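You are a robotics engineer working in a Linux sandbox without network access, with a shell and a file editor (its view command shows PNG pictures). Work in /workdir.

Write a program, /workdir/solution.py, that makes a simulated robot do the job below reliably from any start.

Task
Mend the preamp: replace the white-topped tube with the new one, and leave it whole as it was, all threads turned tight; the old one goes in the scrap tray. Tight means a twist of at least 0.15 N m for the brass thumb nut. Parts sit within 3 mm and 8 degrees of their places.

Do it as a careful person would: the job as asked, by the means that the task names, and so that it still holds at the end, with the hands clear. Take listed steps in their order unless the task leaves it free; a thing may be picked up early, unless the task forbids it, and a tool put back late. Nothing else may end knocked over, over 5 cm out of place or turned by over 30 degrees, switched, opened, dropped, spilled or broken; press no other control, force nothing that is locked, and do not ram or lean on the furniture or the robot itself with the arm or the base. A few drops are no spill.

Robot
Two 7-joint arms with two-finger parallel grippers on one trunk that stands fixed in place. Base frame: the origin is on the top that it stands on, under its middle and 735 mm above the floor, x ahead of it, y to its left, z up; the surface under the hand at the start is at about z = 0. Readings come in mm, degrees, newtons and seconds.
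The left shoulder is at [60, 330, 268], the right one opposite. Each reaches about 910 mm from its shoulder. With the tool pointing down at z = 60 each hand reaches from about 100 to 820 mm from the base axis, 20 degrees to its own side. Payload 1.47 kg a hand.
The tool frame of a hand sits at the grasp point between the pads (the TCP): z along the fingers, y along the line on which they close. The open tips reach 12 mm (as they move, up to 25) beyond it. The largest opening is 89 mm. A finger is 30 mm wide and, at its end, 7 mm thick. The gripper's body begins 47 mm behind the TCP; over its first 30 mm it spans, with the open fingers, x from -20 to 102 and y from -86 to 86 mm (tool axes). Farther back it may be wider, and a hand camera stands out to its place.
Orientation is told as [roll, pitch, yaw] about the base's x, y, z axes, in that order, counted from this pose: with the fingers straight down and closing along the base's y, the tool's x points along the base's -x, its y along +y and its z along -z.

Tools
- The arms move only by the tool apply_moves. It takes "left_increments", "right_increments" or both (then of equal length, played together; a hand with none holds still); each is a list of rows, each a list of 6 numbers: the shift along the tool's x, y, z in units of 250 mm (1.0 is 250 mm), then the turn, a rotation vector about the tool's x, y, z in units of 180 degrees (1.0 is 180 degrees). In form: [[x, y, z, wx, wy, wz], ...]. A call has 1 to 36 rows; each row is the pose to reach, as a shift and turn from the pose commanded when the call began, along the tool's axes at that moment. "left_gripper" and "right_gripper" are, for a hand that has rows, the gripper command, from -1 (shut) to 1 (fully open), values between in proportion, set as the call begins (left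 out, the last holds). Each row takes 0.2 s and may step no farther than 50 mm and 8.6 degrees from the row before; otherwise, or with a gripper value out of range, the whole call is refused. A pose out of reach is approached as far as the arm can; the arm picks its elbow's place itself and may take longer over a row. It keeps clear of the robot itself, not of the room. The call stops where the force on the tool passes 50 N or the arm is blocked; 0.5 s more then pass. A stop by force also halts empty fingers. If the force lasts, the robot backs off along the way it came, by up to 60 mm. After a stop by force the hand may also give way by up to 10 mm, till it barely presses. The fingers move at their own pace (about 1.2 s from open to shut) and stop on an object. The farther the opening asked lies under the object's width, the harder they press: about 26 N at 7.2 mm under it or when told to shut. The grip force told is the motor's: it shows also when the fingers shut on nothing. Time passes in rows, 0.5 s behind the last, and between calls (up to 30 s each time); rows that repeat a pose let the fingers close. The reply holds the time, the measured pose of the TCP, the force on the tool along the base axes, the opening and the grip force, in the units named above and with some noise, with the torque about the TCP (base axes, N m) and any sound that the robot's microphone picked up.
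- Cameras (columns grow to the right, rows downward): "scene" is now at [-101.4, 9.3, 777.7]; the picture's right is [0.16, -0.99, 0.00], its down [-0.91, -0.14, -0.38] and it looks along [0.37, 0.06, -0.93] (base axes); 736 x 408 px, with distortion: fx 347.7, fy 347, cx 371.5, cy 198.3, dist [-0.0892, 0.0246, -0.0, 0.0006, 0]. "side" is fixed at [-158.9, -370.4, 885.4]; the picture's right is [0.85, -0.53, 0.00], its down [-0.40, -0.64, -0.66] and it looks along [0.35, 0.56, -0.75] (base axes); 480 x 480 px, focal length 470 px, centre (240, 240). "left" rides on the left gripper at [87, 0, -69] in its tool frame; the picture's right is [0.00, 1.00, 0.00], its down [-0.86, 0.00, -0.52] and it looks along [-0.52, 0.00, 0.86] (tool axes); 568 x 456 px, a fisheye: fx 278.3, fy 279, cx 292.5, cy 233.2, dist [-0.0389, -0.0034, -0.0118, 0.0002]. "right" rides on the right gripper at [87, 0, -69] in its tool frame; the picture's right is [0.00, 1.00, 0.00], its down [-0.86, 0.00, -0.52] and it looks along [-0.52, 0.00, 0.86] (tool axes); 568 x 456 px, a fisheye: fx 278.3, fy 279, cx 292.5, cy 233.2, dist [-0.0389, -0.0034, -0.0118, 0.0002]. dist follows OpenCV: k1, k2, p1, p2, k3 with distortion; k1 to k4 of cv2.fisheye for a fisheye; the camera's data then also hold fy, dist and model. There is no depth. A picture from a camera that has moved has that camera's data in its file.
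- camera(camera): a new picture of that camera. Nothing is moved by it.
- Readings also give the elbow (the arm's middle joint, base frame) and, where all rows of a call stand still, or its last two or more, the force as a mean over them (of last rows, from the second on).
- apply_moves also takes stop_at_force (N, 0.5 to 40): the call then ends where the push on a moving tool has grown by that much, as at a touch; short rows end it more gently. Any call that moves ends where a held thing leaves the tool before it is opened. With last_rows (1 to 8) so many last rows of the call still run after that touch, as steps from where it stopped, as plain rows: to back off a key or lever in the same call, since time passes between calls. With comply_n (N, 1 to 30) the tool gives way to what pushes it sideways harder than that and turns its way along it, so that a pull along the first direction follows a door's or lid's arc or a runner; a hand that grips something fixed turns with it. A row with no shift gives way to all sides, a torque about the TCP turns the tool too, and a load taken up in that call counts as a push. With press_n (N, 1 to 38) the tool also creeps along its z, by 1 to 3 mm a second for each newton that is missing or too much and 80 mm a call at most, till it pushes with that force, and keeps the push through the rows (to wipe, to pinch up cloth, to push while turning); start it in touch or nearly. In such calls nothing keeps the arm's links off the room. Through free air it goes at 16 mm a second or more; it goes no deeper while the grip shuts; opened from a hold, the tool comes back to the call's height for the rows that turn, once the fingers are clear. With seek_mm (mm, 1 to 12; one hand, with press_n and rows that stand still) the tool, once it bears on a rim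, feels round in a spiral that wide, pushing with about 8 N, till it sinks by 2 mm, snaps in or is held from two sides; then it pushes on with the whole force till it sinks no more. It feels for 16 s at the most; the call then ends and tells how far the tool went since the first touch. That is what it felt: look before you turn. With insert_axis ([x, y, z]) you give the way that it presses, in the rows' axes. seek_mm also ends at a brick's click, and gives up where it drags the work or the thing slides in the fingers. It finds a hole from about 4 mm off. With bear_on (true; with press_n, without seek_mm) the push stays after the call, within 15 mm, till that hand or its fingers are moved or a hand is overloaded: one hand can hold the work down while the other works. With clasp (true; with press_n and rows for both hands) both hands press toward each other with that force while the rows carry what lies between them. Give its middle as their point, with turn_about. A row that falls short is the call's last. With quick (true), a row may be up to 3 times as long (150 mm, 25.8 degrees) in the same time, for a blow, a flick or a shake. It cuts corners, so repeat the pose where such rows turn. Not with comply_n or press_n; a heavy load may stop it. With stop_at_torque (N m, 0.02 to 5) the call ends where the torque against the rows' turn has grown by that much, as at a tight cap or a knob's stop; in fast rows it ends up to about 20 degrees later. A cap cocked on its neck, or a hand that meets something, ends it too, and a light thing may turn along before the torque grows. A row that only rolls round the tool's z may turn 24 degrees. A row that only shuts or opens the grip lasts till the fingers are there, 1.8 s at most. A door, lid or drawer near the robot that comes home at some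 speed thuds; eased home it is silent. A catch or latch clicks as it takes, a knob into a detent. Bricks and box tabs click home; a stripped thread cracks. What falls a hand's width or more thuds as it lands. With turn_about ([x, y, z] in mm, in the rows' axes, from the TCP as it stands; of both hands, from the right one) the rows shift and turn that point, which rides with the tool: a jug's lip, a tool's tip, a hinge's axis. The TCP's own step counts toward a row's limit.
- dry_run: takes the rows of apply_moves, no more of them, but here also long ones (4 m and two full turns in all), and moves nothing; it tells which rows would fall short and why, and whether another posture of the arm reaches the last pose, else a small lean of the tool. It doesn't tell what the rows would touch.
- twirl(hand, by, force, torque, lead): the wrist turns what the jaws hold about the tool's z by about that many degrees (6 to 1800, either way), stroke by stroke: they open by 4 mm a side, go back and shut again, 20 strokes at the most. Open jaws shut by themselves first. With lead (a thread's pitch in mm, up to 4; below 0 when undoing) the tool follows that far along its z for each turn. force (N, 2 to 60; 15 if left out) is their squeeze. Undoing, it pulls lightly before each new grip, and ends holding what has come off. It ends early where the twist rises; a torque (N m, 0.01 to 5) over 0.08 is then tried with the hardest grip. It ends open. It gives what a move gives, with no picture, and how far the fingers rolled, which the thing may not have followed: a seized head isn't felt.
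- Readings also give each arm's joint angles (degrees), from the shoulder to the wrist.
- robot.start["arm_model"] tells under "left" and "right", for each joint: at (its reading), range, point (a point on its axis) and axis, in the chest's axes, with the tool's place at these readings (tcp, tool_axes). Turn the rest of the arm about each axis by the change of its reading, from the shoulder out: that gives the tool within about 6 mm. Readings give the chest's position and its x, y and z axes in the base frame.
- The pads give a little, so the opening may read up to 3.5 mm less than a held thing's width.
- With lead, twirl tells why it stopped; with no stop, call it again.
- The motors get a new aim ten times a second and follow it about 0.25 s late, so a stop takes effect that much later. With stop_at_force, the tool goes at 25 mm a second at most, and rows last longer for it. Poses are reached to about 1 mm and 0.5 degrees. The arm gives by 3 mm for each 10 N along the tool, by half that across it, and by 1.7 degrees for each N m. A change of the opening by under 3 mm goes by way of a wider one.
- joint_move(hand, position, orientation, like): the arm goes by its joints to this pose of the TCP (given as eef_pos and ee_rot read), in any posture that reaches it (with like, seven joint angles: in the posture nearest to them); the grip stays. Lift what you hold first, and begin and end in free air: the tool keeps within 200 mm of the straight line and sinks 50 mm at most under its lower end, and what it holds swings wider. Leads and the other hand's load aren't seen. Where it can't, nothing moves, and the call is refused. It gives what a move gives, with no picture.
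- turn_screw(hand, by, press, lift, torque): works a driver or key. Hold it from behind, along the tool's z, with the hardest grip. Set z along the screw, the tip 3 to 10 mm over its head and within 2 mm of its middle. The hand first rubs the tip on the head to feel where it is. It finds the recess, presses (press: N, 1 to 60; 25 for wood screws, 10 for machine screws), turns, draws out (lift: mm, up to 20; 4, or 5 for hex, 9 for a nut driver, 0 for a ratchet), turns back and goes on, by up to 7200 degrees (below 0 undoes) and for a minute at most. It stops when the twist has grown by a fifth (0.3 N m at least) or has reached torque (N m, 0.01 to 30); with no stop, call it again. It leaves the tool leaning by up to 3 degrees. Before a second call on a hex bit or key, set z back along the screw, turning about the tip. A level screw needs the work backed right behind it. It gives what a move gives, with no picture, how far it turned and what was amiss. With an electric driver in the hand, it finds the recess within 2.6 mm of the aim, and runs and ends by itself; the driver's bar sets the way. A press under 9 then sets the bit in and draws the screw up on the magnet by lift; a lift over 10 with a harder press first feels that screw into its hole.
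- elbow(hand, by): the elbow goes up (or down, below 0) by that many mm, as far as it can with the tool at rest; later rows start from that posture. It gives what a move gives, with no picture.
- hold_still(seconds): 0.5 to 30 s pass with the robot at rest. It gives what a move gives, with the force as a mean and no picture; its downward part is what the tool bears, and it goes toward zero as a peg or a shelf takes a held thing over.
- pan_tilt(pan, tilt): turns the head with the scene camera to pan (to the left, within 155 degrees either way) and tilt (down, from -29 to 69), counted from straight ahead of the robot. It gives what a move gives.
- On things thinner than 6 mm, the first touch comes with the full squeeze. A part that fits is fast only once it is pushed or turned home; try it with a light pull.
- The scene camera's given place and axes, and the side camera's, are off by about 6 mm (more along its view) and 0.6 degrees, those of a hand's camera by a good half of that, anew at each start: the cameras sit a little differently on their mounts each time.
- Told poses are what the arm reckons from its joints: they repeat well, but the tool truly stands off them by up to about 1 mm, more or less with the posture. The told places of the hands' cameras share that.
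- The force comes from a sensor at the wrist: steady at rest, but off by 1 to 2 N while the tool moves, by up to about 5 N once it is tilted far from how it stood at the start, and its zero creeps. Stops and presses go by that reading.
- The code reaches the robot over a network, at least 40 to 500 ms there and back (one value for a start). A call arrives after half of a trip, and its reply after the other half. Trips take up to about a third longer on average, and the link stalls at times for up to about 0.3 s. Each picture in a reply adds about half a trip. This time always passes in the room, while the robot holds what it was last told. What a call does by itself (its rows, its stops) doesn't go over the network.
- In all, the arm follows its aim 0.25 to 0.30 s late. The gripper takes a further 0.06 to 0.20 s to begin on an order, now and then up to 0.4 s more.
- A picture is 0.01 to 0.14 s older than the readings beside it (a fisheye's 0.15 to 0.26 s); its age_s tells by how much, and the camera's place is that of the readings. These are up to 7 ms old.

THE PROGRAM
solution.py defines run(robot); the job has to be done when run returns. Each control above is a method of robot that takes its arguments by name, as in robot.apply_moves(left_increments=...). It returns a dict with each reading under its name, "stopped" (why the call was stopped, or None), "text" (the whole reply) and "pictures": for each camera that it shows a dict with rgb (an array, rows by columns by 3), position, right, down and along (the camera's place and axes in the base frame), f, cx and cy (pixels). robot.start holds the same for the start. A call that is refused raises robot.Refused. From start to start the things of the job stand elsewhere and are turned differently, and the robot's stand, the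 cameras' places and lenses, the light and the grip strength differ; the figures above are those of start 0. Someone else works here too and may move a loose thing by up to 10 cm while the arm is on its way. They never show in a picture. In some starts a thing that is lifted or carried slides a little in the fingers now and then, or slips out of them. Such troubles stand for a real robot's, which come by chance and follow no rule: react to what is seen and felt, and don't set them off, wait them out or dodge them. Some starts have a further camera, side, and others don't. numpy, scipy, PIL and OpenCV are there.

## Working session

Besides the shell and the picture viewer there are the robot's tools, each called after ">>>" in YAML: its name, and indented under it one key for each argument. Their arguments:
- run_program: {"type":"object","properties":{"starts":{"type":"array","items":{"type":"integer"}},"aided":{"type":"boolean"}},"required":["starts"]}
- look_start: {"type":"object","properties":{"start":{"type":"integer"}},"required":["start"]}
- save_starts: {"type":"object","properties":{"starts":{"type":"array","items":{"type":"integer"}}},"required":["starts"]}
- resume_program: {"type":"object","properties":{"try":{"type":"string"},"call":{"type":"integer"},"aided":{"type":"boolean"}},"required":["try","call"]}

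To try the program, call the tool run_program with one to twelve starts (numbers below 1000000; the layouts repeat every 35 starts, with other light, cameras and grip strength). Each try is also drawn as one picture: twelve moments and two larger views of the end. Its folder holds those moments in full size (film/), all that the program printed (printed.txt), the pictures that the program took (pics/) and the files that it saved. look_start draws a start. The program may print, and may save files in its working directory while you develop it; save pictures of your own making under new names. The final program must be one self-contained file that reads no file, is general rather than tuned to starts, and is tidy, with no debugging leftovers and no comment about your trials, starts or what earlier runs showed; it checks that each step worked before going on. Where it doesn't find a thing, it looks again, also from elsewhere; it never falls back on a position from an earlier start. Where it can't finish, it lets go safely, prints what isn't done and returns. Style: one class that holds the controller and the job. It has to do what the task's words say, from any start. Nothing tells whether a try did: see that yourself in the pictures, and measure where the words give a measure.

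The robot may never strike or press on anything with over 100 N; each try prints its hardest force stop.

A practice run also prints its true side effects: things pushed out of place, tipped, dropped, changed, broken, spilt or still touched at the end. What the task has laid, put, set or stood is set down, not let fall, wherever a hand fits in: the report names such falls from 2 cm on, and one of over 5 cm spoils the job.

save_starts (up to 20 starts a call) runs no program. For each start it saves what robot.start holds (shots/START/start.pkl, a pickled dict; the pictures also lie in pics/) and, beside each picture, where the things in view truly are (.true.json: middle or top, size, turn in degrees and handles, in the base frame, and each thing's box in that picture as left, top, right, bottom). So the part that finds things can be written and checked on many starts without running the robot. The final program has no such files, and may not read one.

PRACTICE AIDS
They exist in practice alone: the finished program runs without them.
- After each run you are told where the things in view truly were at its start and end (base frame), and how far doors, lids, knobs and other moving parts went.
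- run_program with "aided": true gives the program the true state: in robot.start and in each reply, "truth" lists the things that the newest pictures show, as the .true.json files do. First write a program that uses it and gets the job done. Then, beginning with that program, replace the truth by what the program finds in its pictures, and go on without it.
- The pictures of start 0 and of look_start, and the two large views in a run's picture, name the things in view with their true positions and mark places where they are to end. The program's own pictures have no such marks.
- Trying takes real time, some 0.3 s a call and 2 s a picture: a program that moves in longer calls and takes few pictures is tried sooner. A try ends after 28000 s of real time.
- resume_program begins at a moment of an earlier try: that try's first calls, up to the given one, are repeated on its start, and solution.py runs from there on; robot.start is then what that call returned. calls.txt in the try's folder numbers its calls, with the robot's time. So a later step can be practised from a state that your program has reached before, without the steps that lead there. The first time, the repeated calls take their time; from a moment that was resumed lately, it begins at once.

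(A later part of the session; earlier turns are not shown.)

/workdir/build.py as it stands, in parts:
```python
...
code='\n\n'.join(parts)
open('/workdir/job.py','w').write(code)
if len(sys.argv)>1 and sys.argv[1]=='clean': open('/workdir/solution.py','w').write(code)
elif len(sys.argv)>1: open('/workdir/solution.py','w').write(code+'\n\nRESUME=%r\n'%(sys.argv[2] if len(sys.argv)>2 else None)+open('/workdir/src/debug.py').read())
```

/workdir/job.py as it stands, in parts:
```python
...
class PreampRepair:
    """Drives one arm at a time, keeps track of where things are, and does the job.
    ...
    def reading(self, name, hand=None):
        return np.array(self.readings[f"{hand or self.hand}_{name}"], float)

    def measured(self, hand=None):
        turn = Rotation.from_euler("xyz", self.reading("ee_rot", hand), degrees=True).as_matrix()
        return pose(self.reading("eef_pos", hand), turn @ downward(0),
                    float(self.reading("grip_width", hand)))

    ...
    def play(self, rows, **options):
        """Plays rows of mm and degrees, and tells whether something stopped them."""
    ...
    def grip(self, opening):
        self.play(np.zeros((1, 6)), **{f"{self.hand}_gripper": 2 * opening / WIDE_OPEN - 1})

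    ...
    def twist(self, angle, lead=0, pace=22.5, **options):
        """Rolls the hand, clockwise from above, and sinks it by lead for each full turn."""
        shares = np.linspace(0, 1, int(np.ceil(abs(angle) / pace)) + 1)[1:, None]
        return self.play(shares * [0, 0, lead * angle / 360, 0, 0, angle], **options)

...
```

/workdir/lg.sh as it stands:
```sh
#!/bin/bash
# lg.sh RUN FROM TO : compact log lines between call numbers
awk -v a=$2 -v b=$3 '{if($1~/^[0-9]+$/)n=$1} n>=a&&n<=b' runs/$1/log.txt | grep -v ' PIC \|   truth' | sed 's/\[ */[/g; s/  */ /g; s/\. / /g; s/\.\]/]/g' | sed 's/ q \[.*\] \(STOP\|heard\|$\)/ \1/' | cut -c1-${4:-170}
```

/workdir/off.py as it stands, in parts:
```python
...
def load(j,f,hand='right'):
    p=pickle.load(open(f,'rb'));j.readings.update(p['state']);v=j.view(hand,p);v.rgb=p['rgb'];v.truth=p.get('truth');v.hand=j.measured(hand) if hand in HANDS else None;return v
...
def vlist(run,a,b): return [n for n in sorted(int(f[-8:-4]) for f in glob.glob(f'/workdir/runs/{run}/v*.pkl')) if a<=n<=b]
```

```bash
cd /workdir && ./lg.sh 022_start3 531 625 175 | grep -v 'gripper' | awk '{$2="";print}' | sed 's/{.stop_at_torque.: 0.12}/T/' | cut -c1-125; grep '^##\|^!!' runs/022_start3/log.txt | cut -c1-90 | head -30
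```

```text
532  r 8 [245.2 133.3 157.2] [-0 0 -72] F [-0.3 -0.2 -0.1] Mz 0.0 w 34.5
534  r 12 T [244.5 133.3 156.6] [0 -0 108] F [-0.2 -0.9 -0.1] Mz 0.0 w 23.2
536  r 8 [244.1 133.6 156.2] [0 0 -72] F [-0.8 -0.1 0.4] Mz -0.01 w 34.5
538  r 12 T [245.1 132.7 155.7] [0 0 108] F [-1 -3.5 1.4] Mz 0.02 w 23.2
540  r 8 [245 133.2 155.9] [0 -0 -72] F [-0.6 -0.4 0.2] Mz -0.01 w 34.5
542  r 12 T [244.8 132.9 155.4] [0 -0 108] F [-0.7 -0.4 0.3] Mz -0.01 w 23.2
544  r 8 [244.6 133.7 155.5] [-0 -0 -72] F [-0.3 -0.5 -0.2] Mz -0.01 w 34.5
546  r 12 T [244.8 133 154.5] [-0 -0 108] F [-0.6 -0.4 0.4] Mz -0.01 w 23.2
548  r 8 [244.7 133.7 154.6] [0 -0 -71] F [-0.6 -0.7 -0.1] Mz -0.01 w 34.5
550  r 12 T [244.8 133.1 154.4] [0 -0 108] F [-0.7 -0.5 0.5] Mz 0.02 w 23.2
552  r 8 [244.3 133.9 154.5] [-0 -0 -72] F [-0.6 -0.4 0.1] Mz -0.01 w 34.5
554  r 12 T [244.9 133 153.8] [-0 0 108] F [-0.7 -3.3 1.3] Mz 0.02 w 23.2
556  r 8 [245.4 133.5 154.3] [0 0 -72] F [-0.6 -0.5 0.5] Mz -0.01 w 34.5
558  r 12 T [244.8 133.2 153.5] [0 0 108] F [-0.7 -0.3 0.4] Mz -0.03 w 23.2
560  r 8 [244.9 133.5 153.3] [0 0 -72] F [-0.3 -0.2 0.7] Mz -0.01 w 34.5
562  r 12 T [245 133.1 152.8] [0 0 108] F [-0.8 -3.2 0.9] Mz 0.02 w 23.2
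564  r 8 [244.4 133.9 152.6] [-0 0 -71] F [-0.3 -0.4 0 ] Mz -0.01 w 34.5
566  r 12 T [244.9 133.1 151.9] [0 -0 108] F [-0.8 -0.2 0.2] Mz 0.02 w 23.2
568  r 8 [244.8 133.3 152.5] [-0 0 -71] F [-0.6 -0.4 0.3] Mz -0.01 w 34.5
570  r 12 T [245 132.8 152 ] [-0 -0 108] F [-0.5 -3.2 1.3] Mz -0.02 w 23.2
572  r 8 [244.6 133.9 151.8] [0 0 -71] F [-0.5 0 0.3] Mz -0.01 w 34.5
574  r 12 T [245.1 133.3 151.2] [0 0 108] F [-0.8 -0.5 0.1] Mz -0.01 w 23.2
576  r 8 [244.2 133.7 151.1] [-0 -0 -71] F [-0.5 -0.3 0.2] Mz 0.0 w 34.5
578  r 12 T [245 133.8 150.9] [-0 -0 -94] F [-0.6 -0.1 0.5] Mz -0.11 w 23.2 STOP stopped in row 3 (right hand): the torque gr
579  r 1 [245 133.8 150.9] [-0 -0 -94] F [-0.1 0.3 0.2] Mz -0.04 w 23.2
580  r 1 [245 133.8 150.9] [-0 -0 -94] F [-0.2 0.4 0.3] Mz -0.02 w 23.2
581  r 1 [245 133.8 150.9] [-0 -0 -94] F [-0.2 0.2 0.1] Mz -0.03 w 23.2
583  r 1 [245.1 133.8 150.7] [-0 -0 -71] F [-0.3 -0.1 0.3] Mz -0.01 w 34.5
585  r 12 T [244.9 133.8 150.7] [-0 -0 -74] F [-1 -0.1 0.2] Mz -0.03 w 24.0 STOP stopped in row 2 (right hand): the torque gr
586  r 1 [244.9 133.9 150.7] [-0 -0 -74] F [-0.4 0.1 0.5] Mz -0.02 w 24.0
587  r 1 [245 133.9 150.7] [-0 -0 -74] F [-0.1 0 0.6] Mz -0.03 w 24.0
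588  r 1 [245 133.9 150.7] [-0 -0 -74] F [-0.3 -0.1 0.7] Mz -0.03 w 24.0
590  r 1 [244.9 133.9 150.6] [-0 -0 -72] F [-0.4 -0.2 0.1] Mz -0.01 w 34.0
592  r 12 T [245 134 150.6] [-0 -0 -92] F [-0.6 0.1 -0.2] Mz -0.14 w 23.2 STOP stopped in row 3 (right hand): the torque grew
593  r 1 [245 134 150.6] [-0 -0 -92] F [-0.9 0.1 0.1] Mz -0.05 w 23.2
594  r 1 [245.1 134 150.6] [-0 -0 -92] F [-1 0.3 0.3] Mz -0.04 w 23.2
595  r 1 [245.1 134 150.6] [-0 -0 -92] F [-1 0.4 0 ] Mz -0.01 w 23.2
597  r 1 [244.1 133.9 150.4] [-1 -0 -71] F [-0.2 -0.4 0.3] Mz 0.0 w 34.5
599  r 12 T [244.9 134.1 150.4] [-0 -0 -73] F [-0.6 -1 0.4] Mz -0.02 w 24.0 STOP stopped in row 2 (right hand): the torque gr
600  r 1 [244.9 134.1 150.4] [-0 -0 -73] F [-0.5 -1.9 0.4] Mz -0.01 w 24.0
601  r 1 [244.9 134.1 150.4] [-0 -0 -73] F [-0.1 -2.5 1 ] Mz -0.03 w 24.0
602  r 1 [244.9 134.2 150.4] [-0 -0 -73] F [0.1 -2 0.6] Mz -0.04 w 24.0
604  r 1 [244.9 134.1 150.2] [-0 -0 -72] F [-0.4 -0.2 0.2] Mz -0.01 w 34.0
606  r 12 T [245.1 134.3 150.2] [-0 -0 -93] F [-0.7 -0.7 1 ] Mz -0.11 w 23.2 STOP stopped in row 3 (right hand): the torque g
607  r 1 [245.1 134.3 150.2] [-0 -0 -92] F [-0.4 0.2 0.4] Mz -0.04 w 23.2
608  r 1 [245.1 134.3 150.2] [-0 -0 -92] F [-0.6 0.2 0.4] Mz -0.05 w 23.2
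609  r 1 [245.1 134.3 150.2] [-0 -0 -92] F [-0.6 0.4 0.3] Mz -0.01 w 23.2
611  r 1 [245.5 134.1 150.2] [-0 -0 -71] F [-0.4 -0.4 0.1] Mz -0.01 w 34.5
613  r 12 T [244.7 134.4 150.1] [-0 -0 -74] F [-0.5 0.3 -0.1] Mz -0.02 w 24.0 STOP stopped in row 2 (right hand): the torque 
614  r 1 [244.7 134.4 150.1] [-0 -0 -74] F [-0.1 0.7 0 ] Mz -0.03 w 24.0
615  r 1 [244.7 134.4 150.1] [-0 -0 -74] F [-0.9 0.3 0.5] Mz -0.02 w 24.0
616  r 1 [244.7 134.4 150.1] [-0 -0 -74] F [-0.6 0.5 0.4] Mz -0.01 w 24.0
618  r 1 [244.7 134.4 150.1] [-0 -0 -72] F [-0.4 -0.1 -0.3] Mz 0.0 w 34.0
620  r 12 T [245 134.6 150 ] [-0 -0 -88] F [-0.2 0.6 -0.1] Mz -0.08 w 23.2 STOP stopped in row 3 (right hand): the torque gre
621  r 1 [245 134.6 150 ] [-0 -0 -88] F [-0.5 0.2 0.1] Mz -0.03 w 23.2
622  r 1 [245 134.6 150 ] [-0 -0 -88] F [-0.5 -0.1 -0.1] Mz -0.03 w 23.2
623  r 1 [245 134.6 150 ] [-0 -0 -88] F [-0.1 -0.1 0.3] Mz -0.02 w 23.2
625  r 1 [245.3 134.4 150 ] [-0 -0 -72] F [-0.5 -0.4 -0.1] Mz 0.0 w 34.5
## put the cage back after call 450 20:05:24 preamp [245.1 201.8  -0.2]
## tighten the right nut after call 490 20:06:20 preamp [244.8 201.1   0.1]
!! the right nut doesn't get tight
## let go after call 661 20:09:42 preamp [244.8 201.1   0.1]
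## draw back after call 663 20:09:44 preamp [244.8 201.1   0.1]
## tighten the right nut after call 667 20:09:46 preamp [244.8 201.1   0.1]
!! the right nut doesn't get tight
## let go after call 848 20:12:29 preamp [244.8 201.1   0.1]
## draw back after call 850 20:12:30 preamp [244.8 201.1   0.1]
## tighten the right nut after call 854 20:12:34 preamp [244.8 201.1   0.1]
!! the right nut doesn't get tight
## let go after call 1035 20:15:16 preamp [244.8 201.1   0.1]
## draw back after call 1037 20:15:18 preamp [244.8 201.1   0.1]
## tighten the right nut after call 1041 20:15:21 preamp [244.8 201.1   0.1]
!! the right nut doesn't get tight
## let go after call 1222 20:17:57 preamp [244.8 201.1   0.1]
## draw back after call 1224 20:17:59 preamp [244.8 201.1   0.1]
## tighten the right nut after call 1228 20:18:02 preamp [244.8 201.1   0.1]
## tighten the left nut after call 1389 20:20:41 preamp [244.8 201.1   0.1]
!! the left nut doesn't get tight
## let go after call 1564 20:24:36 preamp [244.8 201.1   0.1]
## draw back after call 1566 20:24:38 preamp [244.8 201.1   0.1]
## tighten the left nut after call 1570 20:24:41 preamp [244.8 201.1   0.1]
!! the left nut doesn't get tight
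## let go after call 1751 20:27:35 preamp [244.8 201.1   0.1]
## draw back after call 1753 20:27:37 preamp [244.8 201.1   0.1]
## tighten the left nut after call 1757 20:27:40 preamp [244.8 201.1   0.1]
!! the left nut doesn't get tight
## let go after call 1938 20:30:46 preamp [244.8 201.1   0.1]
## draw back after call 1940 20:30:48 preamp [244.8 201.1   0.1]
```

```bash
cd /workdir && grep -l -i 'torque' runs/01[5-9]*/printed.txt runs/00*/printed.txt runs/01[0-3]*/printed.txt 2>/dev/null; for f in $(grep -l -i 'torque grew' runs/0[01]*/printed.txt); do echo $f; grep -i -A9 -m1 'torque grew' $f | cut -c1-260; done | head -50; sed -n 578,582p runs/022_start3/calls.txt; grep -n '^578 \|^585 ' runs/022_start3/log.txt; ./lg.sh 022_start3 1350 1389 175 | grep -v 'gripper' | awk '{$2="";print}' | sed 's/{.stop_at_torque.: 0.12}/T/' | cut -c1-105
```

```text
runs/016_start0/printed.txt
runs/017_start0/printed.txt
runs/016_start0/printed.txt
move right [193.3 122.4 105. ] -> [193.6, 122.4, 105.3] [0.0, 0.1, 64.4] F [1.3, 0.0, 0.3] w 26.6 25.8 stop stopped in row 4 (right hand): the torque grew by the amount asked; the commanded pose is now the measured one t 627.1
   TRUTH [('white-topped tube', [195.0, 123.0, 77.0], -78.0, 0)]
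[0.03, 0.0, 0.0]
grip 36 35.5 0.1 [0.2, 0.1, 0.1] [193.6, 122.4, 105.2]
move right [193.3 122.4 205. ] -> [193.6, 122.0, 204.8] [0.0, 0.0, 64.4] F [-0.5, 0.6, 0.0] w 35.5 0.0 stop None t 632.9
   TRUTH [('white-topped tube', [195.0, 124.0, 77.0], -78.0, 0)]
move right [195 150 200] -> [194.8, 150.2, 200.5] [-0.2, 0.1, -0.4] F [-0.2, 0.4, 0.2] w 35.5 0.1 stop None t 635.9
move right [195 150 190] -> [195.6, 149.7, 189.3] [-0.1, 0.0, -89.7] F [0.1, -0.3, 0.3] w 35.5 0.1 stop None t 640.1
move right [187 -39 190] -> [186.7, -39.2, 188.8] [0.5, -0.1, -0.1] F [-0.1, -0.1, 0.2] w 80.3 0.1 stop None t 644.3
move right [187 -39  92] -> [186.7, -39.3, 92.8] [-0.4, -0.1, -0.2] F [0.1, 0.3, 0.0] w 80.3 0.1 stop None t 647.5
runs/017_start0/printed.txt
3 [193.9, 217.8, 148.1] [0.4, 0.2, -108.8] [0.6, 1.0, 1.0] [-0.04, -0.03, 0.01] stopped in row 3 (right hand): the torque grew by the amount asked; the commanded pose is now the measured one 738.2 [([195.0, 218.0, 134.0], 49.0)]
[0.5, 0.2, -110.9] [0.1, 0.5, 0.1] [-0.02, -0.04, 0.04] [([195.0, 218.0, 134.0], 46.0), ([219.0, 150.0, 72.0], -90.0)]
[0.5, 0.2, -112.9] [0.1, 0.6, -0.1] [-0.05, 0.03, 0.03] [([195.0, 218.0, 134.0], 45.0), ([219.0, 150.0, 72.0], -90.0)]
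[0.5, 0.2, -114.7] [-0.1, 0.3, -0.2] [-0.01, 0.02, 0.04] [([195.0, 218.0, 134.0], 43.0), ([219.0, 150.0, 72.0], -90.0)]
[0.5, 0.2, -116.9] [-0.2, 0.2, -0.5] [0.01, 0.0, 0.05] [([195.0, 218.0, 134.0], 41.0), ([219.0, 150.0, 72.0], -90.0)]
[0.5, 0.2, -118.6] [-0.2, 0.5, -0.1] [-0.04, 0.0, 0.06] [([195.0, 218.0, 134.0], 39.0), ([219.0, 150.0, 72.0], -90.0)]
[0.5, 0.2, -120.6] [0.1, 0.1, -0.3] [0.01, 0.02, 0.06] [([195.0, 218.0, 134.0], 37.0), ([219.0, 150.0, 72.0], -90.0)]
[0.5, 0.2, -122.7] [-0.2, 0.5, 0.0] [-0.06, -0.04, 0.05] [([195.0, 218.0, 134.0], 35.0), ([219.0, 150.0, 72.0], -90.0)]
[0.5, 0.2, -124.8] [0.4, 0.5, -0.1] [-0.04, 0.07, 0.06] [([195.0, 218.0, 134.0], 33.0), ([219.0, 150.0, 72.0], -90.0)]
578 1040.8 s apply_moves
579 1041.7 s apply_moves
580 1042.6 s apply_moves
581 1043.5 s apply_moves
582 1044.6 s apply_moves
125:578 t1041 r 12 {'stop_at_torque': 0.12} [245.  133.8 150.9] [ -0.  -0. -94.] F [-0.6 -0.1  0.5] Mz -0.11 w 23.2 q [ 74  11  -6 117   2  52 -19] STOP stopped in row 3 (right hand): the torque grew by the amount asked; the commanded pose is now the measured one
132:585 t1048 r 12 {'stop_at_torque': 0.12} [244.9 133.8 150.7] [ -0.  -0. -74.] F [-1.  -0.1  0.2] Mz -0.03 w 24.0 q [ 71  11  -3 117   1  52 -38] STOP stopped in row 2 (right hand): the torque grew by the amount asked; the commanded pose is now the measured one
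1350  r 1 [247 134.5 148.6] [-0 0 -72] F [-0.9 -0.6 0.2] Mz 0.05 w 24.5
1352  r 1 [247 134.6 148.5] [-0 0 -72] F [-0.2 -0.1 0 ] Mz 0.0 w 34.0
1354  r 12 T [247 134.5 148.5] [-0 0 -73] F [-0.6 -0.5 0.5] Mz 0.02 w 23.5 STOP stopped in row 2 (right h
1355  r 1 [247 134.6 148.5] [-0 0 -73] F [-0.6 -0.2 0.4] Mz 0.17 w 23.5
1356  r 1 [246.9 134.6 148.5] [-0 0 -73] F [-0.6 -0.4 0.2] Mz 0.19 w 23.5
1357  r 1 [246.9 134.6 148.5] [0 0 -73] F [-1 -0.5 0.2] Mz 0.14 w 23.5
1358  r 3 [246.9 135.4 148.4] [0 0 -79] F [-0.1 0.2 0.2] Mz 0.34 w 24.5
1359  r 1 [246.9 135.4 148.3] [0 0 -80] F [-0.4 0.3 -0.1] Mz 0.06 w 24.5
1360  r 1 [246.9 135.4 148.3] [0 0 -80] F [-0.3 0.2 0.1] Mz 0.06 w 24.5
1361  r 1 [246.9 135.4 148.3] [0 0 -80] F [-0.5 0.2 0 ] Mz 0.05 w 24.5
1362  r 3 [247.1 135.4 148.3] [0 0 -85] F [-0.2 0.1 0.1] Mz 0.08 w 24.5
1363  r 1 [247.1 135.4 148.3] [0 0 -85] F [-0.2 0 0.2] Mz 0.04 w 24.5
1364  r 1 [247.1 135.4 148.3] [0 0 -85] F [-0.2 0.3 0.2] Mz 0.05 w 24.5
1365  r 1 [247.1 135.4 148.3] [0 0 -85] F [-0.1 0.2 0 ] Mz 0.04 w 24.5
1366  r 3 [247.3 135.5 148.3] [-0 0 -91] F [0.1 -0.3 0.2] Mz 0.09 w 24.5
1367  r 1 [247.3 135.5 148.3] [-0 0 -91] F [-0.2 -0.2 0.1] Mz 0.05 w 24.5
1368  r 1 [247.3 135.5 148.3] [-0 0 -91] F [-0.1 -0.1 0.1] Mz 0.06 w 24.5
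1369  r 1 [247.3 135.5 148.3] [-0 0 -91] F [0.1 -0.2 0.2] Mz 0.06 w 24.5
1370  r 3 [247.8 135.3 148.3] [-0 0 -97] F [1.8 1 0 ] Mz 0.11 w 24.5
1371  r 1 [247.7 135.3 148.3] [-0 0 -97] F [1.9 0.9 0.3] Mz 0.07 w 24.5
1372  r 1 [247.7 135.3 148.3] [-0 0 -97] F [1.9 0.7 0.3] Mz 0.07 w 24.5
1373  r 1 [247.7 135.3 148.3] [-0 0 -97] F [1.9 0.8 0.2] Mz 0.05 w 24.5
1374  r 3 [247.8 135.5 148.3] [-0 0 -103] F [2.7 1.7 0 ] Mz 0.35 w 24.5
1375  r 1 [247.8 135.5 148.3] [-0 0 -103] F [2.6 1.8 0.2] Mz 0.32 w 24.5
1376  r 1 [247.7 135.5 148.3] [-0 0 -103] F [2.2 1.8 0.2] Mz 0.29 w 24.5
1377  r 1 [247.7 135.4 148.3] [-0 0 -103] F [2.1 1.6 0.2] Mz 0.28 w 24.5
1379  r 5 [247.1 134.8 218.4] [-0 0 -104] F [-0.5 0.2 0.1] Mz -0.01 w 36.5
1382  r 6 [244.8 133.6 193.8] [-0 0 -72] F [-0.4 0.2 0.1] Mz 0.0 w 45.2
1383  r 1 [244.8 133.5 194 ] [-0 0 -72] F [-0.4 0.1 -0.1] Mz 0.0 w 45.2
1386  r 22 [245.1 132.7 194.2] [0 0 136] F [-0.5 -0.1 0.4] Mz 0.0 w 45.2
1387  r 5 [245.1 132.8 193.9] [0 0 108] F [-0.6 -0.2 0.1] Mz 0.0 w 45.2
1388  r 1 [245.1 132.8 193.9] [0 0 108] F [-0.3 0 0.1] Mz 0.0 w 45.2
=  [247.18, 133.78, 136.61] 0.66
##  the left nut after call 1389 20:20:41 preamp [244.8 201.1 0.1]
```

```bash
cd /workdir && grep -i -A32 -m1 'torque grew' runs/017_start0/printed.txt | tail -24 | sed 's/, (\[219.*//' | cut -c1-130; grep -c twirl runs/0[01]*/calls.txt | grep -v ':0'; grep -i -h 'roll\|twist' runs/0[01]*/printed.txt | cut -c1-330 | head -12
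```

```text
3 [193.9, 217.8, 148.1] [0.4, 0.2, -108.8] [0.6, 1.0, 1.0] [-0.04, -0.03, 0.01] stopped in row 3 (right hand): the torque grew by 
[0.5, 0.2, -110.9] [0.1, 0.5, 0.1] [-0.02, -0.04, 0.04] [([195.0, 218.0, 134.0], 46.0)
[0.5, 0.2, -112.9] [0.1, 0.6, -0.1] [-0.05, 0.03, 0.03] [([195.0, 218.0, 134.0], 45.0)
[0.5, 0.2, -114.7] [-0.1, 0.3, -0.2] [-0.01, 0.02, 0.04] [([195.0, 218.0, 134.0], 43.0)
[0.5, 0.2, -116.9] [-0.2, 0.2, -0.5] [0.01, 0.0, 0.05] [([195.0, 218.0, 134.0], 41.0)
[0.5, 0.2, -118.6] [-0.2, 0.5, -0.1] [-0.04, 0.0, 0.06] [([195.0, 218.0, 134.0], 39.0)
[0.5, 0.2, -120.6] [0.1, 0.1, -0.3] [0.01, 0.02, 0.06] [([195.0, 218.0, 134.0], 37.0)
[0.5, 0.2, -122.7] [-0.2, 0.5, 0.0] [-0.06, -0.04, 0.05] [([195.0, 218.0, 134.0], 35.0)
[0.5, 0.2, -124.8] [0.4, 0.5, -0.1] [-0.04, 0.07, 0.06] [([195.0, 218.0, 134.0], 33.0)
runs/004_start0/calls.txt:1
runs/005_start0/calls.txt:3
runs/006_start0/calls.txt:4
runs/009_start0/calls.txt:7
runs/010_start0/calls.txt:7
runs/011_start0/calls.txt:7
runs/012_start0/calls.txt:7
runs/015_start0/calls.txt:7
runs/016_start0/calls.txt:7
runs/017_start0/calls.txt:7
runs/018_start0/calls.txt:7
fingers rolled: -760.0
time: 180.2 | right_eef_pos: [194.5, 81.4, 153.8] | right_ee_rot: [0.0, -0.5, 40.1] | right_force: [-0.2, 0.1, 0.2] | right_mean force: [-0.14, 0.1, 0.02] | right_moment: [0.01, -0.02, 0.0] | right_grip_width: 37.7 | right_grasp_force: 0.1 | right_joint angles: [39.7, -2.0, 32.1, 132.0, 1.0, 49.4, -148.9] | fingers rolled: -900.
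time: 226.9 | right_eef_pos: [194.2, 81.7, 160.9] | right_ee_rot: [0.4, -0.4, 40.3] | right_force: [-0.3, -0.3, -0.6] | right_moment: [0.06, -0.03, 0.0] | right_grip_width: 24.8 | right_grasp_force: 26.0 | right_joint angles: [40.1, -2.8, 31.5, 131.5, 2.1, 50.4, -150.0] | fingers rolled: -540.0 | strokes: 4 | stopped: it has com
time: 254.1 | right_eef_pos: [201.3, 203.8, 176.5] | right_ee_rot: [-0.1, -0.1, 58.6] | right_force: [0.3, 0.2, 0.1] | right_mean force: [0.2, 0.28, 0.02] | right_moment: [-0.01, 0.05, 0.0] | right_grip_width: 0.0 | right_grasp_force: 20.7 | right_joint angles: [48.9, 20.6, 30.0, 102.0, -11.8, 60.4, -155.4] | fingers rolled: 0.0
time: 87.3 | right_eef_pos: [194.6, 81.7, 152.6] | right_ee_rot: [0.0, 0.8, 39.0] | right_force: [0.0, 0.0, 0.0] | right_mean force: [-0.11, 0.19, -0.03] | right_moment: [0.01, -0.01, 0.01] | right_grip_width: 38.1 | right_grasp_force: 0.1 | right_joint angles: [42.6, -0.9, 29.0, 130.9, 1.1, 50.6, -148.1] | fingers rolled: -940.
time: 150.4 | right_eef_pos: [194.4, 81.5, 154.6] | right_ee_rot: [-0.6, 0.6, 39.5] | right_force: [-0.2, -0.2, -0.1] | right_mean force: [-0.24, 0.06, -0.13] | right_moment: [0.04, -0.03, -0.01] | right_grip_width: 38.1 | right_grasp_force: 0.1 | right_joint angles: [39.1, -1.1, 32.8, 130.6, 0.5, 51.1, -147.9] | fingers rolled:
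time: 196.3 | right_eef_pos: [193.8, 81.3, 159.7] | right_ee_rot: [-0.5, 0.2, 39.7] | right_force: [-0.2, -0.1, -0.4] | right_moment: [0.01, -0.02, 0.01] | right_grip_width: 24.8 | right_grasp_force: 26.5 | right_joint angles: [38.4, -2.1, 33.6, 130.7, 1.0, 51.5, -148.5] | fingers rolled: -540.0 | strokes: 4 | stopped: it has co
time: 280.0 | right_eef_pos: [194.3, 217.4, 153.7] | right_ee_rot: [-0.5, 0.5, 79.7] | right_force: [0.1, 0.1, -0.3] | right_mean force: [0.16, -0.03, -0.18] | right_moment: [0.0, 0.01, -0.01] | right_grip_width: 38.1 | right_grasp_force: 0.0 | right_joint angles: [30.6, 34.9, 56.5, 98.7, -32.4, 64.8, -162.6] | fingers rolled: -
time: 353.2 | right_eef_pos: [194.1, 217.4, 156.3] | right_ee_rot: [1.0, -1.1, -58.0] | right_force: [-0.2, 0.3, 0.0] | right_mean force: [-0.34, 0.34, -0.05] | right_moment: [-0.02, -0.03, 0.0] | right_grip_width: 37.7 | right_grasp_force: 0.1 | right_joint angles: [46.7, 25.6, 35.2, 100.2, -18.5, 59.8, -33.3] | fingers rolled:
time: 416.1 | right_eef_pos: [193.2, 217.4, 158.5] | right_ee_rot: [2.1, -1.0, -68.4] | right_force: [-0.4, 0.2, 0.2] | right_mean force: [-0.45, 0.17, 0.12] | right_moment: [-0.02, -0.05, 0.02] | right_grip_width: 37.7 | right_grasp_force: 0.1 | right_joint angles: [47.0, 25.2, 35.2, 100.5, -19.2, 59.7, -22.2] | fingers rolled:
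time: 434.1 | right_eef_pos: [193.6, 216.1, 164.6] | right_ee_rot: [2.1, -0.6, -78.3] | right_force: [-0.6, 0.3, -0.6] | right_moment: [-0.02, -0.1, 0.02] | right_grip_width: 23.3 | right_grasp_force: 25.9 | right_joint angles: [47.8, 24.2, 34.0, 100.5, -17.9, 60.1, -13.1] | fingers rolled: -170.0 | strokes: 2 | stopped: it has 
```

```bash
cd /workdir && for r in 017 018 019; do echo == $r; wc -l < runs/${r}_start0/printed.txt; done; cat runs/019_start0/printed.txt | sed 's/, (\[219.*//' | cut -c1-150 | tail -48; python3 - <<'E'
import sys;sys.path.insert(0,'/workdir')
from off import *
import pickle
for n in vlist('022_start3',500,1900):
    t=pickle.load(open(f'/workdir/runs/022_start3/v{n:04d}.pkl','rb'))['truth']
    print(n,[(x['centre'][1],x['centre'][2],x['yaw']) for x in t if 'nut' in x['name']],end='; ') if n%2 else 0
E
```

```text
== 017
28
== 018
50
== 019
27
a [330.4, -100.0, 260.5] [-0.1, 0.2, -89.9] [35.4, -23.7, 4.2, 134.6, 2.1, 68.9, -51.6] [1.1, -367.1, 557.0] None
  dry every row is in reach
[260, -290, 200] [259.4, -289.9, 199.3] [0.2, 0.0, -90.2] [24.1, -59.9, -10.7, 164.5, -9.6, 75.1, -68.7] [-144.0, -432.1, 459.0] None
  dry every row is in reach
[260, -290, 70] [258.7, -290.6, 70.5] [-0.4, -0.3, -90.2] [21.2, -43.2, -15.4, 180.0, -15.6, 43.7, -68.5] [-87.1, -402.1, 516.0] None
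  dry every row is in reach
[260, -290, 140] [260.6, -290.5, 140.5] [0.2, 0.3, -89.7] [22.8, -56.7, -13.4, 173.0, -12.2, 63.2, -69.4] [-135.0, -424.9, 470.9] None
  dry every row is in reach
[245, -290, 140] [245.4, -289.9, 139.9] [0.0, -0.3, -90.1] [22.8, -61.7, -11.7, 174.9, -11.5, 66.8, -68.1] [-151.1, -430.1, 451.9] None
  dry every row is in reach
[245, -290, 70] [244.7, -289.7, 70.3] [-0.1, 0.3, -89.7] [37.7, -55.8, -41.6, 180.8, -41.5, 55.0, -52.2] [-93.0, -492.1, 465.0] None
  dry every row is in reach
[245, -290, 140] [245.2, -289.5, 139.5] [0.2, -0.3, -90.2] [41.3, -67.8, -30.9, 173.7, -30.1, 73.3, -51.8] [-113.1, -518.1, 419.9] None
  dry every row is in reach
[215, -290, 140] [214.3, -290.3, 139.5] [0.1, 0.2, -90.2] [39.4, -79.9, -27.2, 177.7, -27.0, 81.8, -51.6] [-141.2, -526.0, 364.9] None
  dry every row is in reach
[215, -290, 70] [215.1, -289.1, 71.3] [-0.3, 0.6, -89.8] [60.8, -113.5, -75.1, 181.1, -74.1, 112.9, -28.1] [-30.0, -594.0, 163.8] None
  dry every row is in reach
[215, -290, 140] [214.6, -289.9, 139.7] [0.3, -0.8, -90.1] [71.3, -101.7, -47.6, 173.4, -49.4, 106.7, -23.7] [3.0, -621.2, 243.1] None
  dry every row is in reach
[330, -100, 260] [330.0, -99.7, 259.1] [-0.1, -0.2, -89.8] [120.2, -56.2, -56.4, 130.7, -43.7, 89.4, -9.2] [212.0, -504.2, 454.9] None
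right 30.3 [367.4, -441.6, 415.7] [0.2, 9.9, 160.2] [-19.5, -34.9, -0.2, 119.9, -0.3, 85.1, 0.2] None
left 34.4 [386.0, 481.9, 422.0] [0.1, 0.0, -155.2] [-25.7, -19.9, 0.5, 104.9, 0.3, 95.1, -0.4] None
left 39.2 [-468.1, 577.2, 161.4] [0.0, -0.2, -24.9] [-151.6, 25.2, -4.0, 94.6, 1.9, 60.5, -1.1] None
right 42.0 [359.9, -29.6, 366.3] [0.2, 0.1, -134.9] [45.5, -10.1, -0.3, 105.2, -0.3, 84.9, 0.2] None
right 44.6 [366.7, -442.0, 415.6] [-0.1, 10.3, 160.1] [-19.2, -35.3, -0.6, 120.3, -0.3, 84.8, 0.2] None
left 49.2 [386.3, 482.7, 422.1] [-0.1, -0.1, -155.1] [-24.7, -19.8, -0.2, 104.7, -0.2, 95.2, 0.0] None
521 [(42.0, 16.0, 136.0), (133.0, 135.0, -104.0)]; 677 [(42.0, 16.0, 136.0), (133.0, 129.0, -106.0)]; 859 [(42.0, 16.0, 136.0), (133.0, 129.0, -123.0)]; 1051 [(42.0, 16.0, 136.0), (133.0, 129.0, -117.0)]; 1233 [(43.0, 16.0, 136.0), (133.0, 129.0, -108.0)]; 1389 [(42.0, 16.0, 136.0), (133.0, 129.0, -158.0)]; 1399 [(42.0, 16.0, 136.0), (133.0, 129.0, -158.0)]; 1405 [(42.0, 16.0, 136.0), (133.0, 129.0, -158.0)]; 1429 [(269.0, 135.0, -157.0), (133.0, 129.0, -158.0)]; 1575 [(269.0, 129.0, 158.0), (133.0, 129.0, -158.0)]; 1767 [(269.0, 129.0, 156.0), (133.0, 129.0, -158.0)]; 
```

```bash
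cd /workdir && cat runs/018_start0/printed.txt | sed 's/, (\[219.*//' | cut -c1-150 | tail -40; grep -n 'twirl' runs/017_start0/calls.txt | tail -2; ls runs/018_start0 | head
```

```text
10 [194.1, 217.0, 151.9] [-0.1, 0.3, 135.0] [-0.1, 0.2, -0.2] [-0.13, -0.03, 0.01] 23.3 False 802.3 [([194.0, 218.0, 131.0], 113.0)
11 [193.9, 217.1, 151.4] [-0.2, 0.2, 134.9] [-0.5, 0.5, -0.4] [-0.04, 0.0, 0.02] 23.3 False 811.5 [([194.0, 218.0, 131.0], -23.0)
12 [193.9, 217.2, 151.1] [-0.2, 0.1, 135.1] [-0.5, 0.7, -0.4] [0.0, 0.01, 0.05] 23.3 False 820.4 [([195.0, 218.0, 131.0], -157.0)
13 [193.8, 217.4, 150.3] [-0.2, 0.2, 135.2] [-0.2, -0.4, 0.0] [0.03, 0.02, 0.06] 23.3 False 829.4 [([195.0, 218.0, 130.0], 68.0)
14 [194.1, 217.0, 149.5] [-0.2, 0.1, 135.1] [-0.8, 0.0, 0.5] [-0.08, -0.06, 0.01] 23.3 False 839.2 [([195.0, 218.0, 130.0], -67.0)
15 [194.2, 217.1, 149.8] [0.0, 0.3, 134.8] [-0.2, -2.4, 0.7] [-0.22, -0.05, 0.07] 23.3 False 848.2 [([195.0, 218.0, 129.0], 158.0)
16 [194.0, 217.2, 149.5] [0.4, 0.1, -100.2] [-0.7, -0.3, 0.4] [-0.03, -0.06, -0.05] 23.3 True 855.3 [([195.0, 218.0, 129.0], 147.0)
[0.5, 0.1, -101.8] [-0.3, 0.1, 0.0] [-0.02, -0.06, 0.14] 23.3 [([195.0, 218.0, 129.0], 146.0)
[0.5, 0.1, -103.8] [-0.4, 0.2, -0.2] [0.01, -0.02, 0.09] 23.3 [([195.0, 218.0, 129.0], 144.0)
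[0.5, 0.0, -105.7] [0.2, 0.5, -0.6] [0.0, 0.01, 0.13] 23.3 [([195.0, 218.0, 129.0], 142.0)
[0.5, 0.1, -107.6] [0.0, 0.1, -0.1] [0.02, 0.02, 0.12] 23.3 [([195.0, 218.0, 129.0], 140.0)
[0.5, 0.0, -109.8] [-0.2, 0.1, -0.3] [-0.08, 0.07, 0.22] 23.3 [([195.0, 218.0, 129.0], 138.0)
[0.5, 0.0, -111.6] [0.0, 0.5, -0.1] [0.02, 0.01, 0.17] 23.3 [([195.0, 218.0, 129.0], 136.0)
[0.5, 0.0, -113.6] [0.0, 0.3, 0.0] [0.02, 0.01, 0.24] 23.3 [([195.0, 218.0, 129.0], 134.0)
[0.3, 0.2, -115.6] [-0.3, -0.2, -0.1] [0.02, 0.01, 0.27] 23.3 [([195.0, 218.0, 129.0], 133.0)
[0.3, 0.2, -117.4] [-0.4, -0.4, -0.1] [0.04, 0.01, 0.26] 23.3 [([195.0, 218.0, 129.0], 131.0)
[0.3, 0.2, -119.6] [0.1, 0.2, 0.1] [0.0, 0.02, 0.33] 23.3 [([195.0, 218.0, 129.0], 129.0)
time: 872.6
left_eef_pos: [-467.9, 577.5, 160.5]
left_ee_rot: [0.0, 0.1, -25.1]
left_force: [-0.6, -0.7, 0.2]
left_mean force: [-0.61, -0.69, 0.14]
left_moment: [0.09, -0.06, 0.0]
left_grip_width: 88.8
left_grasp_force: 0.1
left_joint angles: [-150.6, 25.1, -5.1, 94.9, 2.6, 60.0, -1.7]
left_elbow: [-92.1, 410.1, 510.9]
right_eef_pos: [194.0, 217.2, 149.4]
right_ee_rot: [0.3, 0.2, -119.6]
right_force: [0.1, 0.2, 0.1]
right_mean force: [0.06, 0.35, -0.03]
right_moment: [0.0, 0.02, 0.33]
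right_grip_width: 23.3
right_grasp_force: 25.4
right_joint angles: [82.3, 22.1, -6.8, 101.4, 2.6, 56.6, 14.2]
right_elbow: [87.1, -174.1, 520.0]
right joints allow a turn about the tool's z of: [170.0, -200.0]
chest position: [0.1, -0.0, 267.9]
chest axes: [[1.0, 0.0, 0.0], [0.0, 1.0, 0.0], [0.0, 0.0, 1.0]]
head pan, tilt: [20.0, 68.8]
17:17 416.1 s twirl
18:18 434.1 s twirl
calls.txt
film
film.png
pics
printed.txt
solution.py
```

```bash
cd /workdir && cat > exp.py <<'E'
import sys
code=open('/workdir/job.py').read()+'''
import pickle
np.set_printoptions(precision=2,suppress=True,linewidth=220)
def setup(robot,f):
    saved=pickle.load(open(f,'rb'))
    class P:
        start={**saved['start'],**robot.start,'pictures':{}};Refused=robot.Refused
        def __getattr__(s,n): return getattr(robot,n)
    j=PreampRepair(P());vars(j).update(saved['job']);j.aim=j.measured();return j
def st(j,tag='',names=('nut','cage','tube preamp')):
    r=j.readings;T=[(t['name'][-4:],*[int(x) for x in t['centre']],int(t['yaw'])) for t in r.get('truth',[]) if any(n in t['name'] for n in names) and t['centre'][2]>60]
    print(tag,'yaw',r['right_ee_rot'][2],'Mz',r['right_moment'][2],'w',r['right_grip_width'],'F',r['right_force'],str(T).replace("'",'').replace(', ',' '),'S' if r['stopped'] else '',*[l for l in r['text'].split('\\n') if 'heard' in l])
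'''+sys.stdin.read()
open('/workdir/solution.py','w').write(code)
E
python3 exp.py <<'E'
def run(robot):
    j=setup(robot,'/workdir/runs/022_start3/s0490.pkl');st(j,'start')
    for k in range(22):
        j.twist(2,pace=2);st(j,'step')
        if j.reading('moment')[2]>0.4: break
    for k in range(3): j.play(np.zeros((1,6)));st(j,'hold')
    j.grip(34);st(j,'open');j.grip(0);st(j,'shut')
    for k in range(5):
        j.twist(2,pace=2);st(j,'step')
        if j.reading('moment')[2]>0.45: break
    j.grip(34);st(j,'open');j.twist(-11);j.grip(0);st(j,'shut')
E
sed -n 576,578p runs/022_start3/calls.txt
```

```text
576 1038.3 s apply_moves
577 1039.6 s apply_moves
578 1040.8 s apply_moves
```

>>> resume_program:
  try: "022_start3"
  call: 577
  aided: true

```text
start 3: the program ran to its end; ended at 1083 s after 35 calls; force stops 0; side effects: none; picture: runs/023_start3/film.png
truly, at the start (base frame, mm): tube cage middle [245.0, 200.0, 81.0], turned -90.0 degrees; tube middle [245.0, 226.0, 77.0], turned -90.0 degrees; tube middle [230.0, 340.0, 46.0], turned -56.0 degrees; brass thumb nut middle [245.0, 268.0, 129.0], turned -90.0 degrees; brass thumb nut middle [245.0, 132.0, 129.0], turned -90.0 degrees; white-topped tube middle [245.0, 174.0, 77.0], turned -90.0 degrees; scrap tray top [229.0, -238.0, 4.0], turned -93.0 degrees; preamp leaflet middle [504.0, 210.0, 133.0], turned -91.0 degrees; tube preamp middle [269.0, 200.0, 72.0], turned -90.0 degrees; preamp board middle [275.0, 200.0, 12.0], turned -90.0 degrees; teal band t-shirt middle [455.0, 622.0, 36.0], its own corners (two of the hem, then the upper outer ends) [[376.0, 622.0, 2.0], [448.0, 633.0, 2.0], [502.0, 529.0, 1.0], [400.0, 705.0, 1.0]], the middle of its top edge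 [537.0, 609.0, 5.0], 19% lying open; orange band t-shirt middle [445.0, -222.0, 36.0], its own corners (two of the hem, then the upper outer ends) [[524.0, -222.0, 2.0], [452.0, -233.0, 2.0], [398.0, -129.0, 1.0], [500.0, -305.0, 1.0]], the middle of its top edge [363.0, -209.0, 5.0], 19% lying open
truly, at the end (base frame, mm): tube cage middle [244.0, 199.0, 81.0], turned -89.0 degrees; tube middle [244.0, 225.0, 77.0], turned -90.0 degrees; tube middle [245.0, 173.0, 77.0], turned -87.0 degrees; brass thumb nut middle [285.0, 42.0, 16.0], turned 136.0 degrees; brass thumb nut middle [-59.0, 35.0, 12.0], turned 53.0 degrees; white-topped tube middle [232.0, -229.0, 41.0], turned -81.0 degrees; scrap tray top [229.0, -238.0, 4.0], turned -93.0 degrees; tube preamp middle [268.0, 199.0, 72.0], turned -90.0 degrees; preamp board middle [275.0, 200.0, 12.0], turned -90.0 degrees; preamp leaflet middle [504.0, 210.0, 133.0], turned -91.0 degrees; trim ring middle [255.0, 215.0, -226.0], turned -180.0 degrees; scrap tray middle [229.0, -238.0, 14.0], turned -93.0 degrees; capsule middle [255.0, 285.0, -226.0], turned -90.0 degrees; orange band t-shirt middle [445.0, -222.0, 36.0], its own corners (two of the hem, then the upper outer ends) [[524.0, -222.0, 2.0], [452.0, -233.0, 2.0], [398.0, -129.0, 1.0], [500.0, -305.0, 1.0]], the middle of its top edge [363.0, -209.0, 5.0], 19% lying open
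] [(cage 244 199 81 -89) (eamp 268 200 72 -90)] 
step yaw 94.0 Mz 0.0 w 0.0 F [0.8, 0.6, 3.2] [(cage 244 199 81 -89) (eamp 268 200 72 -90)] 
step yaw 92.0 Mz 0.01 w 0.0 F [0.4, 0.7, 2.7] [(cage 244 199 81 -89) (eamp 268 200 72 -90)] 
step yaw 90.0 Mz 0.0 w 0.0 F [0.1, 0.8, 3.2] [(cage 244 199 81 -89) (eamp 268 200 72 -90)] 
step yaw 87.8 Mz 0.0 w 0.0 F [0.2, 0.1, 3.1] [(cage 244 199 81 -89) (eamp 268 200 72 -90)] 
step yaw 85.9 Mz 0.0 w 0.0 F [0.5, 0.2, 3.1] [(cage 244 199 81 -89) (eamp 268 200 72 -90)] 
step yaw 84.0 Mz 0.02 w 0.0 F [0.0, 0.2, 2.7] [(cage 244 199 81 -89) (eamp 268 200 72 -90)] 
step yaw 82.0 Mz -0.01 w 0.0 F [-1.3, 0.0, 1.9] [(cage 244 199 81 -89) (eamp 268 200 72 -90)] 
step yaw 80.0 Mz 0.0 w 0.0 F [-1.8, 0.0, 2.7] [(cage 244 199 81 -89) (eamp 268 200 72 -90)] 
step yaw 77.9 Mz -0.01 w 0.0 F [-1.3, 0.6, 2.6] [(cage 244 199 81 -89) (eamp 268 200 72 -90)] 
step yaw 75.7 Mz 0.0 w 0.0 F [-1.0, -0.1, 3.2] [(cage 244 199 81 -89) (eamp 268 199 72 -90)] 
step yaw 74.1 Mz 0.01 w 0.0 F [-0.9, 0.0, 2.9] [(cage 244 199 81 -89) (eamp 268 199 72 -90)] 
step yaw 72.1 Mz -0.01 w 0.0 F [-1.1, 0.1, 0.7] [(cage 244 199 81 -89) (eamp 268 199 72 -90)] 
step yaw 70.1 Mz -0.01 w 0.0 F [-0.6, -0.3, 0.1] [(cage 244 199 81 -89) (eamp 268 199 72 -90)] 
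step yaw 68.1 Mz -0.01 w 0.0 F [-0.3, -0.2, 0.1] [(cage 244 199 81 -89) (eamp 268 199 72 -90)] 
hold yaw 68.1 Mz -0.01 w 0.0 F [-0.6, -0.1, 0.3] [(cage 244 199 81 -89) (eamp 268 199 72 -90)] 
hold yaw 68.1 Mz 0.0 w 0.0 F [-0.5, 0.0, 0.3] [(cage 244 199 81 -89) (eamp 268 199 72 -90)] 
hold yaw 68.1 Mz -0.01 w 0.0 F [-0.5, -0.1, 0.2] [(cage 244 199 81 -89) (eamp 268 199 72 -90)] 
open yaw 68.1 Mz 0.0 w 34.0 F [-0.3, 0.0, 0.6] [(cage 244 199 81 -89) (eamp 268 199 72 -90)] 
shut yaw 68.1 Mz -0.01 w 0.0 F [-0.5, -0.4, 0.3] [(cage 244 199 81 -89) (eamp 268 199 72 -90)] 
step yaw 65.9 Mz 0.0 w 0.0 F [-0.3, -0.1, 0.2] [(cage 244 199 81 -89) (eamp 268 199 72 -90)] 
step yaw 64.0 Mz -0.01 w 0.0 F [-0.4, 0.0, 0.2] [(cage 244 199 81 -89) (eamp 268 199 72 -90)] 
step yaw 61.8 Mz 0.0 w 0.0 F [0.0, -0.2, 0.2] [(cage 244 199 81 -89) (eamp 268 199 72 -90)] 
step yaw 59.8 Mz 0.0 w 0.0 F [-0.4, -0.1, 0.3] [(cage 244 199 81 -89) (eamp 268 199 72 -90)] 
step yaw 57.9 Mz -0.01 w 0.0 F [-0.6, -0.2, 0.2] [(cage 244 199 81 -89) (eamp 268 199 72 -90)] 
open yaw 57.9 Mz -0.01 w 34.0 F [-0.5, 0.0, 0.1] [(cage 244 199 81 -89) (eamp 268 199 72 -90)] 
shut yaw 69.0 Mz -0.01 w 0.0 F [-0.5, -0.2, 0.1] [(cage 244 199 81 -89) (eamp 268 199 72 -90)]
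```

```bash
cd /workdir; head -c 900 runs/023_start3/printed.txt; sed -n '505,516p;528,536p;572,580p' runs/023_start3/calls.txt | tr '\n' ';'; echo;  sed -n '505,516p;528,536p;572,580p' runs/022_start3/calls.txt | tr '\n' ';'
```

```text
start yaw 112.0 Mz 0.0 w 0.0 F [0.1, -0.4, 2.8] [(cage 244 199 81 -89) (eamp 268 200 72 -90)] 
step yaw 110.1 Mz 0.0 w 0.0 F [-0.2, 0.6, 2.9] [(cage 244 199 81 -89) (eamp 268 200 72 -90)] 
step yaw 107.8 Mz 0.02 w 0.0 F [0.3, 0.9, 2.9] [(cage 244 199 81 -89) (eamp 268 200 72 -90)] 
step yaw 105.9 Mz 0.02 w 0.0 F [0.5, 0.6, 2.8] [(cage 244 199 81 -89) (eamp 268 200 72 -90)] 
step yaw 104.1 Mz 0.01 w 0.0 F [0.0, 0.8, 3.0] [(cage 244 199 81 -89) (eamp 268 200 72 -90)] 
step yaw 102.1 Mz 0.01 w 0.0 F [0.4, 0.1, 3.5] [(cage 244 199 81 -89) (eamp 268 200 72 -90)] 
step yaw 100.0 Mz 0.01 w 0.0 F [0.3, 0.5, 3.0] [(cage 244 199 81 -89) (eamp 268 200 72 -90)] 
step yaw 97.9 Mz 0.0 w 0.0 F [0.7, 0.4, 2.9] [(cage 244 199 81 -89) (eamp 268 200 72 -90)] 
step yaw 95.9 Mz 0.02 w 0.0 F [0.7, 0.3, 2.8] [(cage 244 199 81 -89) (eamp 268 200 72 -90)] 
step yaw 94.0 Mz 0.0 w 0.0 F [0.8, 0.6, 3.2] [(cage 244 505 896.0 s apply_moves;506 897.6 s apply_moves;507 899.5 s apply_moves;508 900.9 s apply_moves;509 901.2 s dry_run;510 906.3 s apply_moves;511 908.4 s apply_moves;512 910.5 s apply_moves;513 912.2 s apply_moves;514 924.4 s apply_moves;515 925.7 s apply_moves;516 927.4 s apply_moves;528 944.3 s apply_moves;529 946.0 s apply_moves;530 947.7 s apply_moves;531 949.0 s apply_moves;532 951.5 s apply_moves;533 953.0 s apply_moves;534 954.5 s apply_moves;535 955.9 s apply_moves;536 959.7 s apply_moves;572 1038.8 s apply_moves;573 1040.3 s apply_moves;574 1043.4 s apply_moves;575 1044.9 s apply_moves;576 1047.3 s apply_moves;577 1048.8 s apply_moves;578 1049.7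 s apply_moves;579 1050.6 s apply_moves;580 1051.5 s apply_moves;
505 896.0 s apply_moves;506 897.5 s apply_moves;507 899.4 s apply_moves;508 900.9 s apply_moves;509 901.1 s dry_run;510 906.3 s apply_moves;511 908.5 s apply_moves;512 910.6 s apply_moves;513 912.4 s apply_moves;514 919.0 s apply_moves;515 920.3 s apply_moves;516 922.0 s apply_moves;528 938.9 s apply_moves;529 940.6 s apply_moves;530 943.7 s apply_moves;531 945.0 s apply_moves;532 947.2 s apply_moves;533 948.7 s apply_moves;534 951.9 s apply_moves;535 953.2 s apply_moves;536 955.5 s apply_moves;572 1030.0 s apply_moves;573 1031.6 s apply_moves;574 1034.7 s apply_moves;575 1036.0 s apply_moves;576 1038.3 s apply_moves;577 1039.6 s apply_moves;578 1040.8 s apply_moves;579 1041.7 s apply_moves;580 1042.6 s apply_moves;
```

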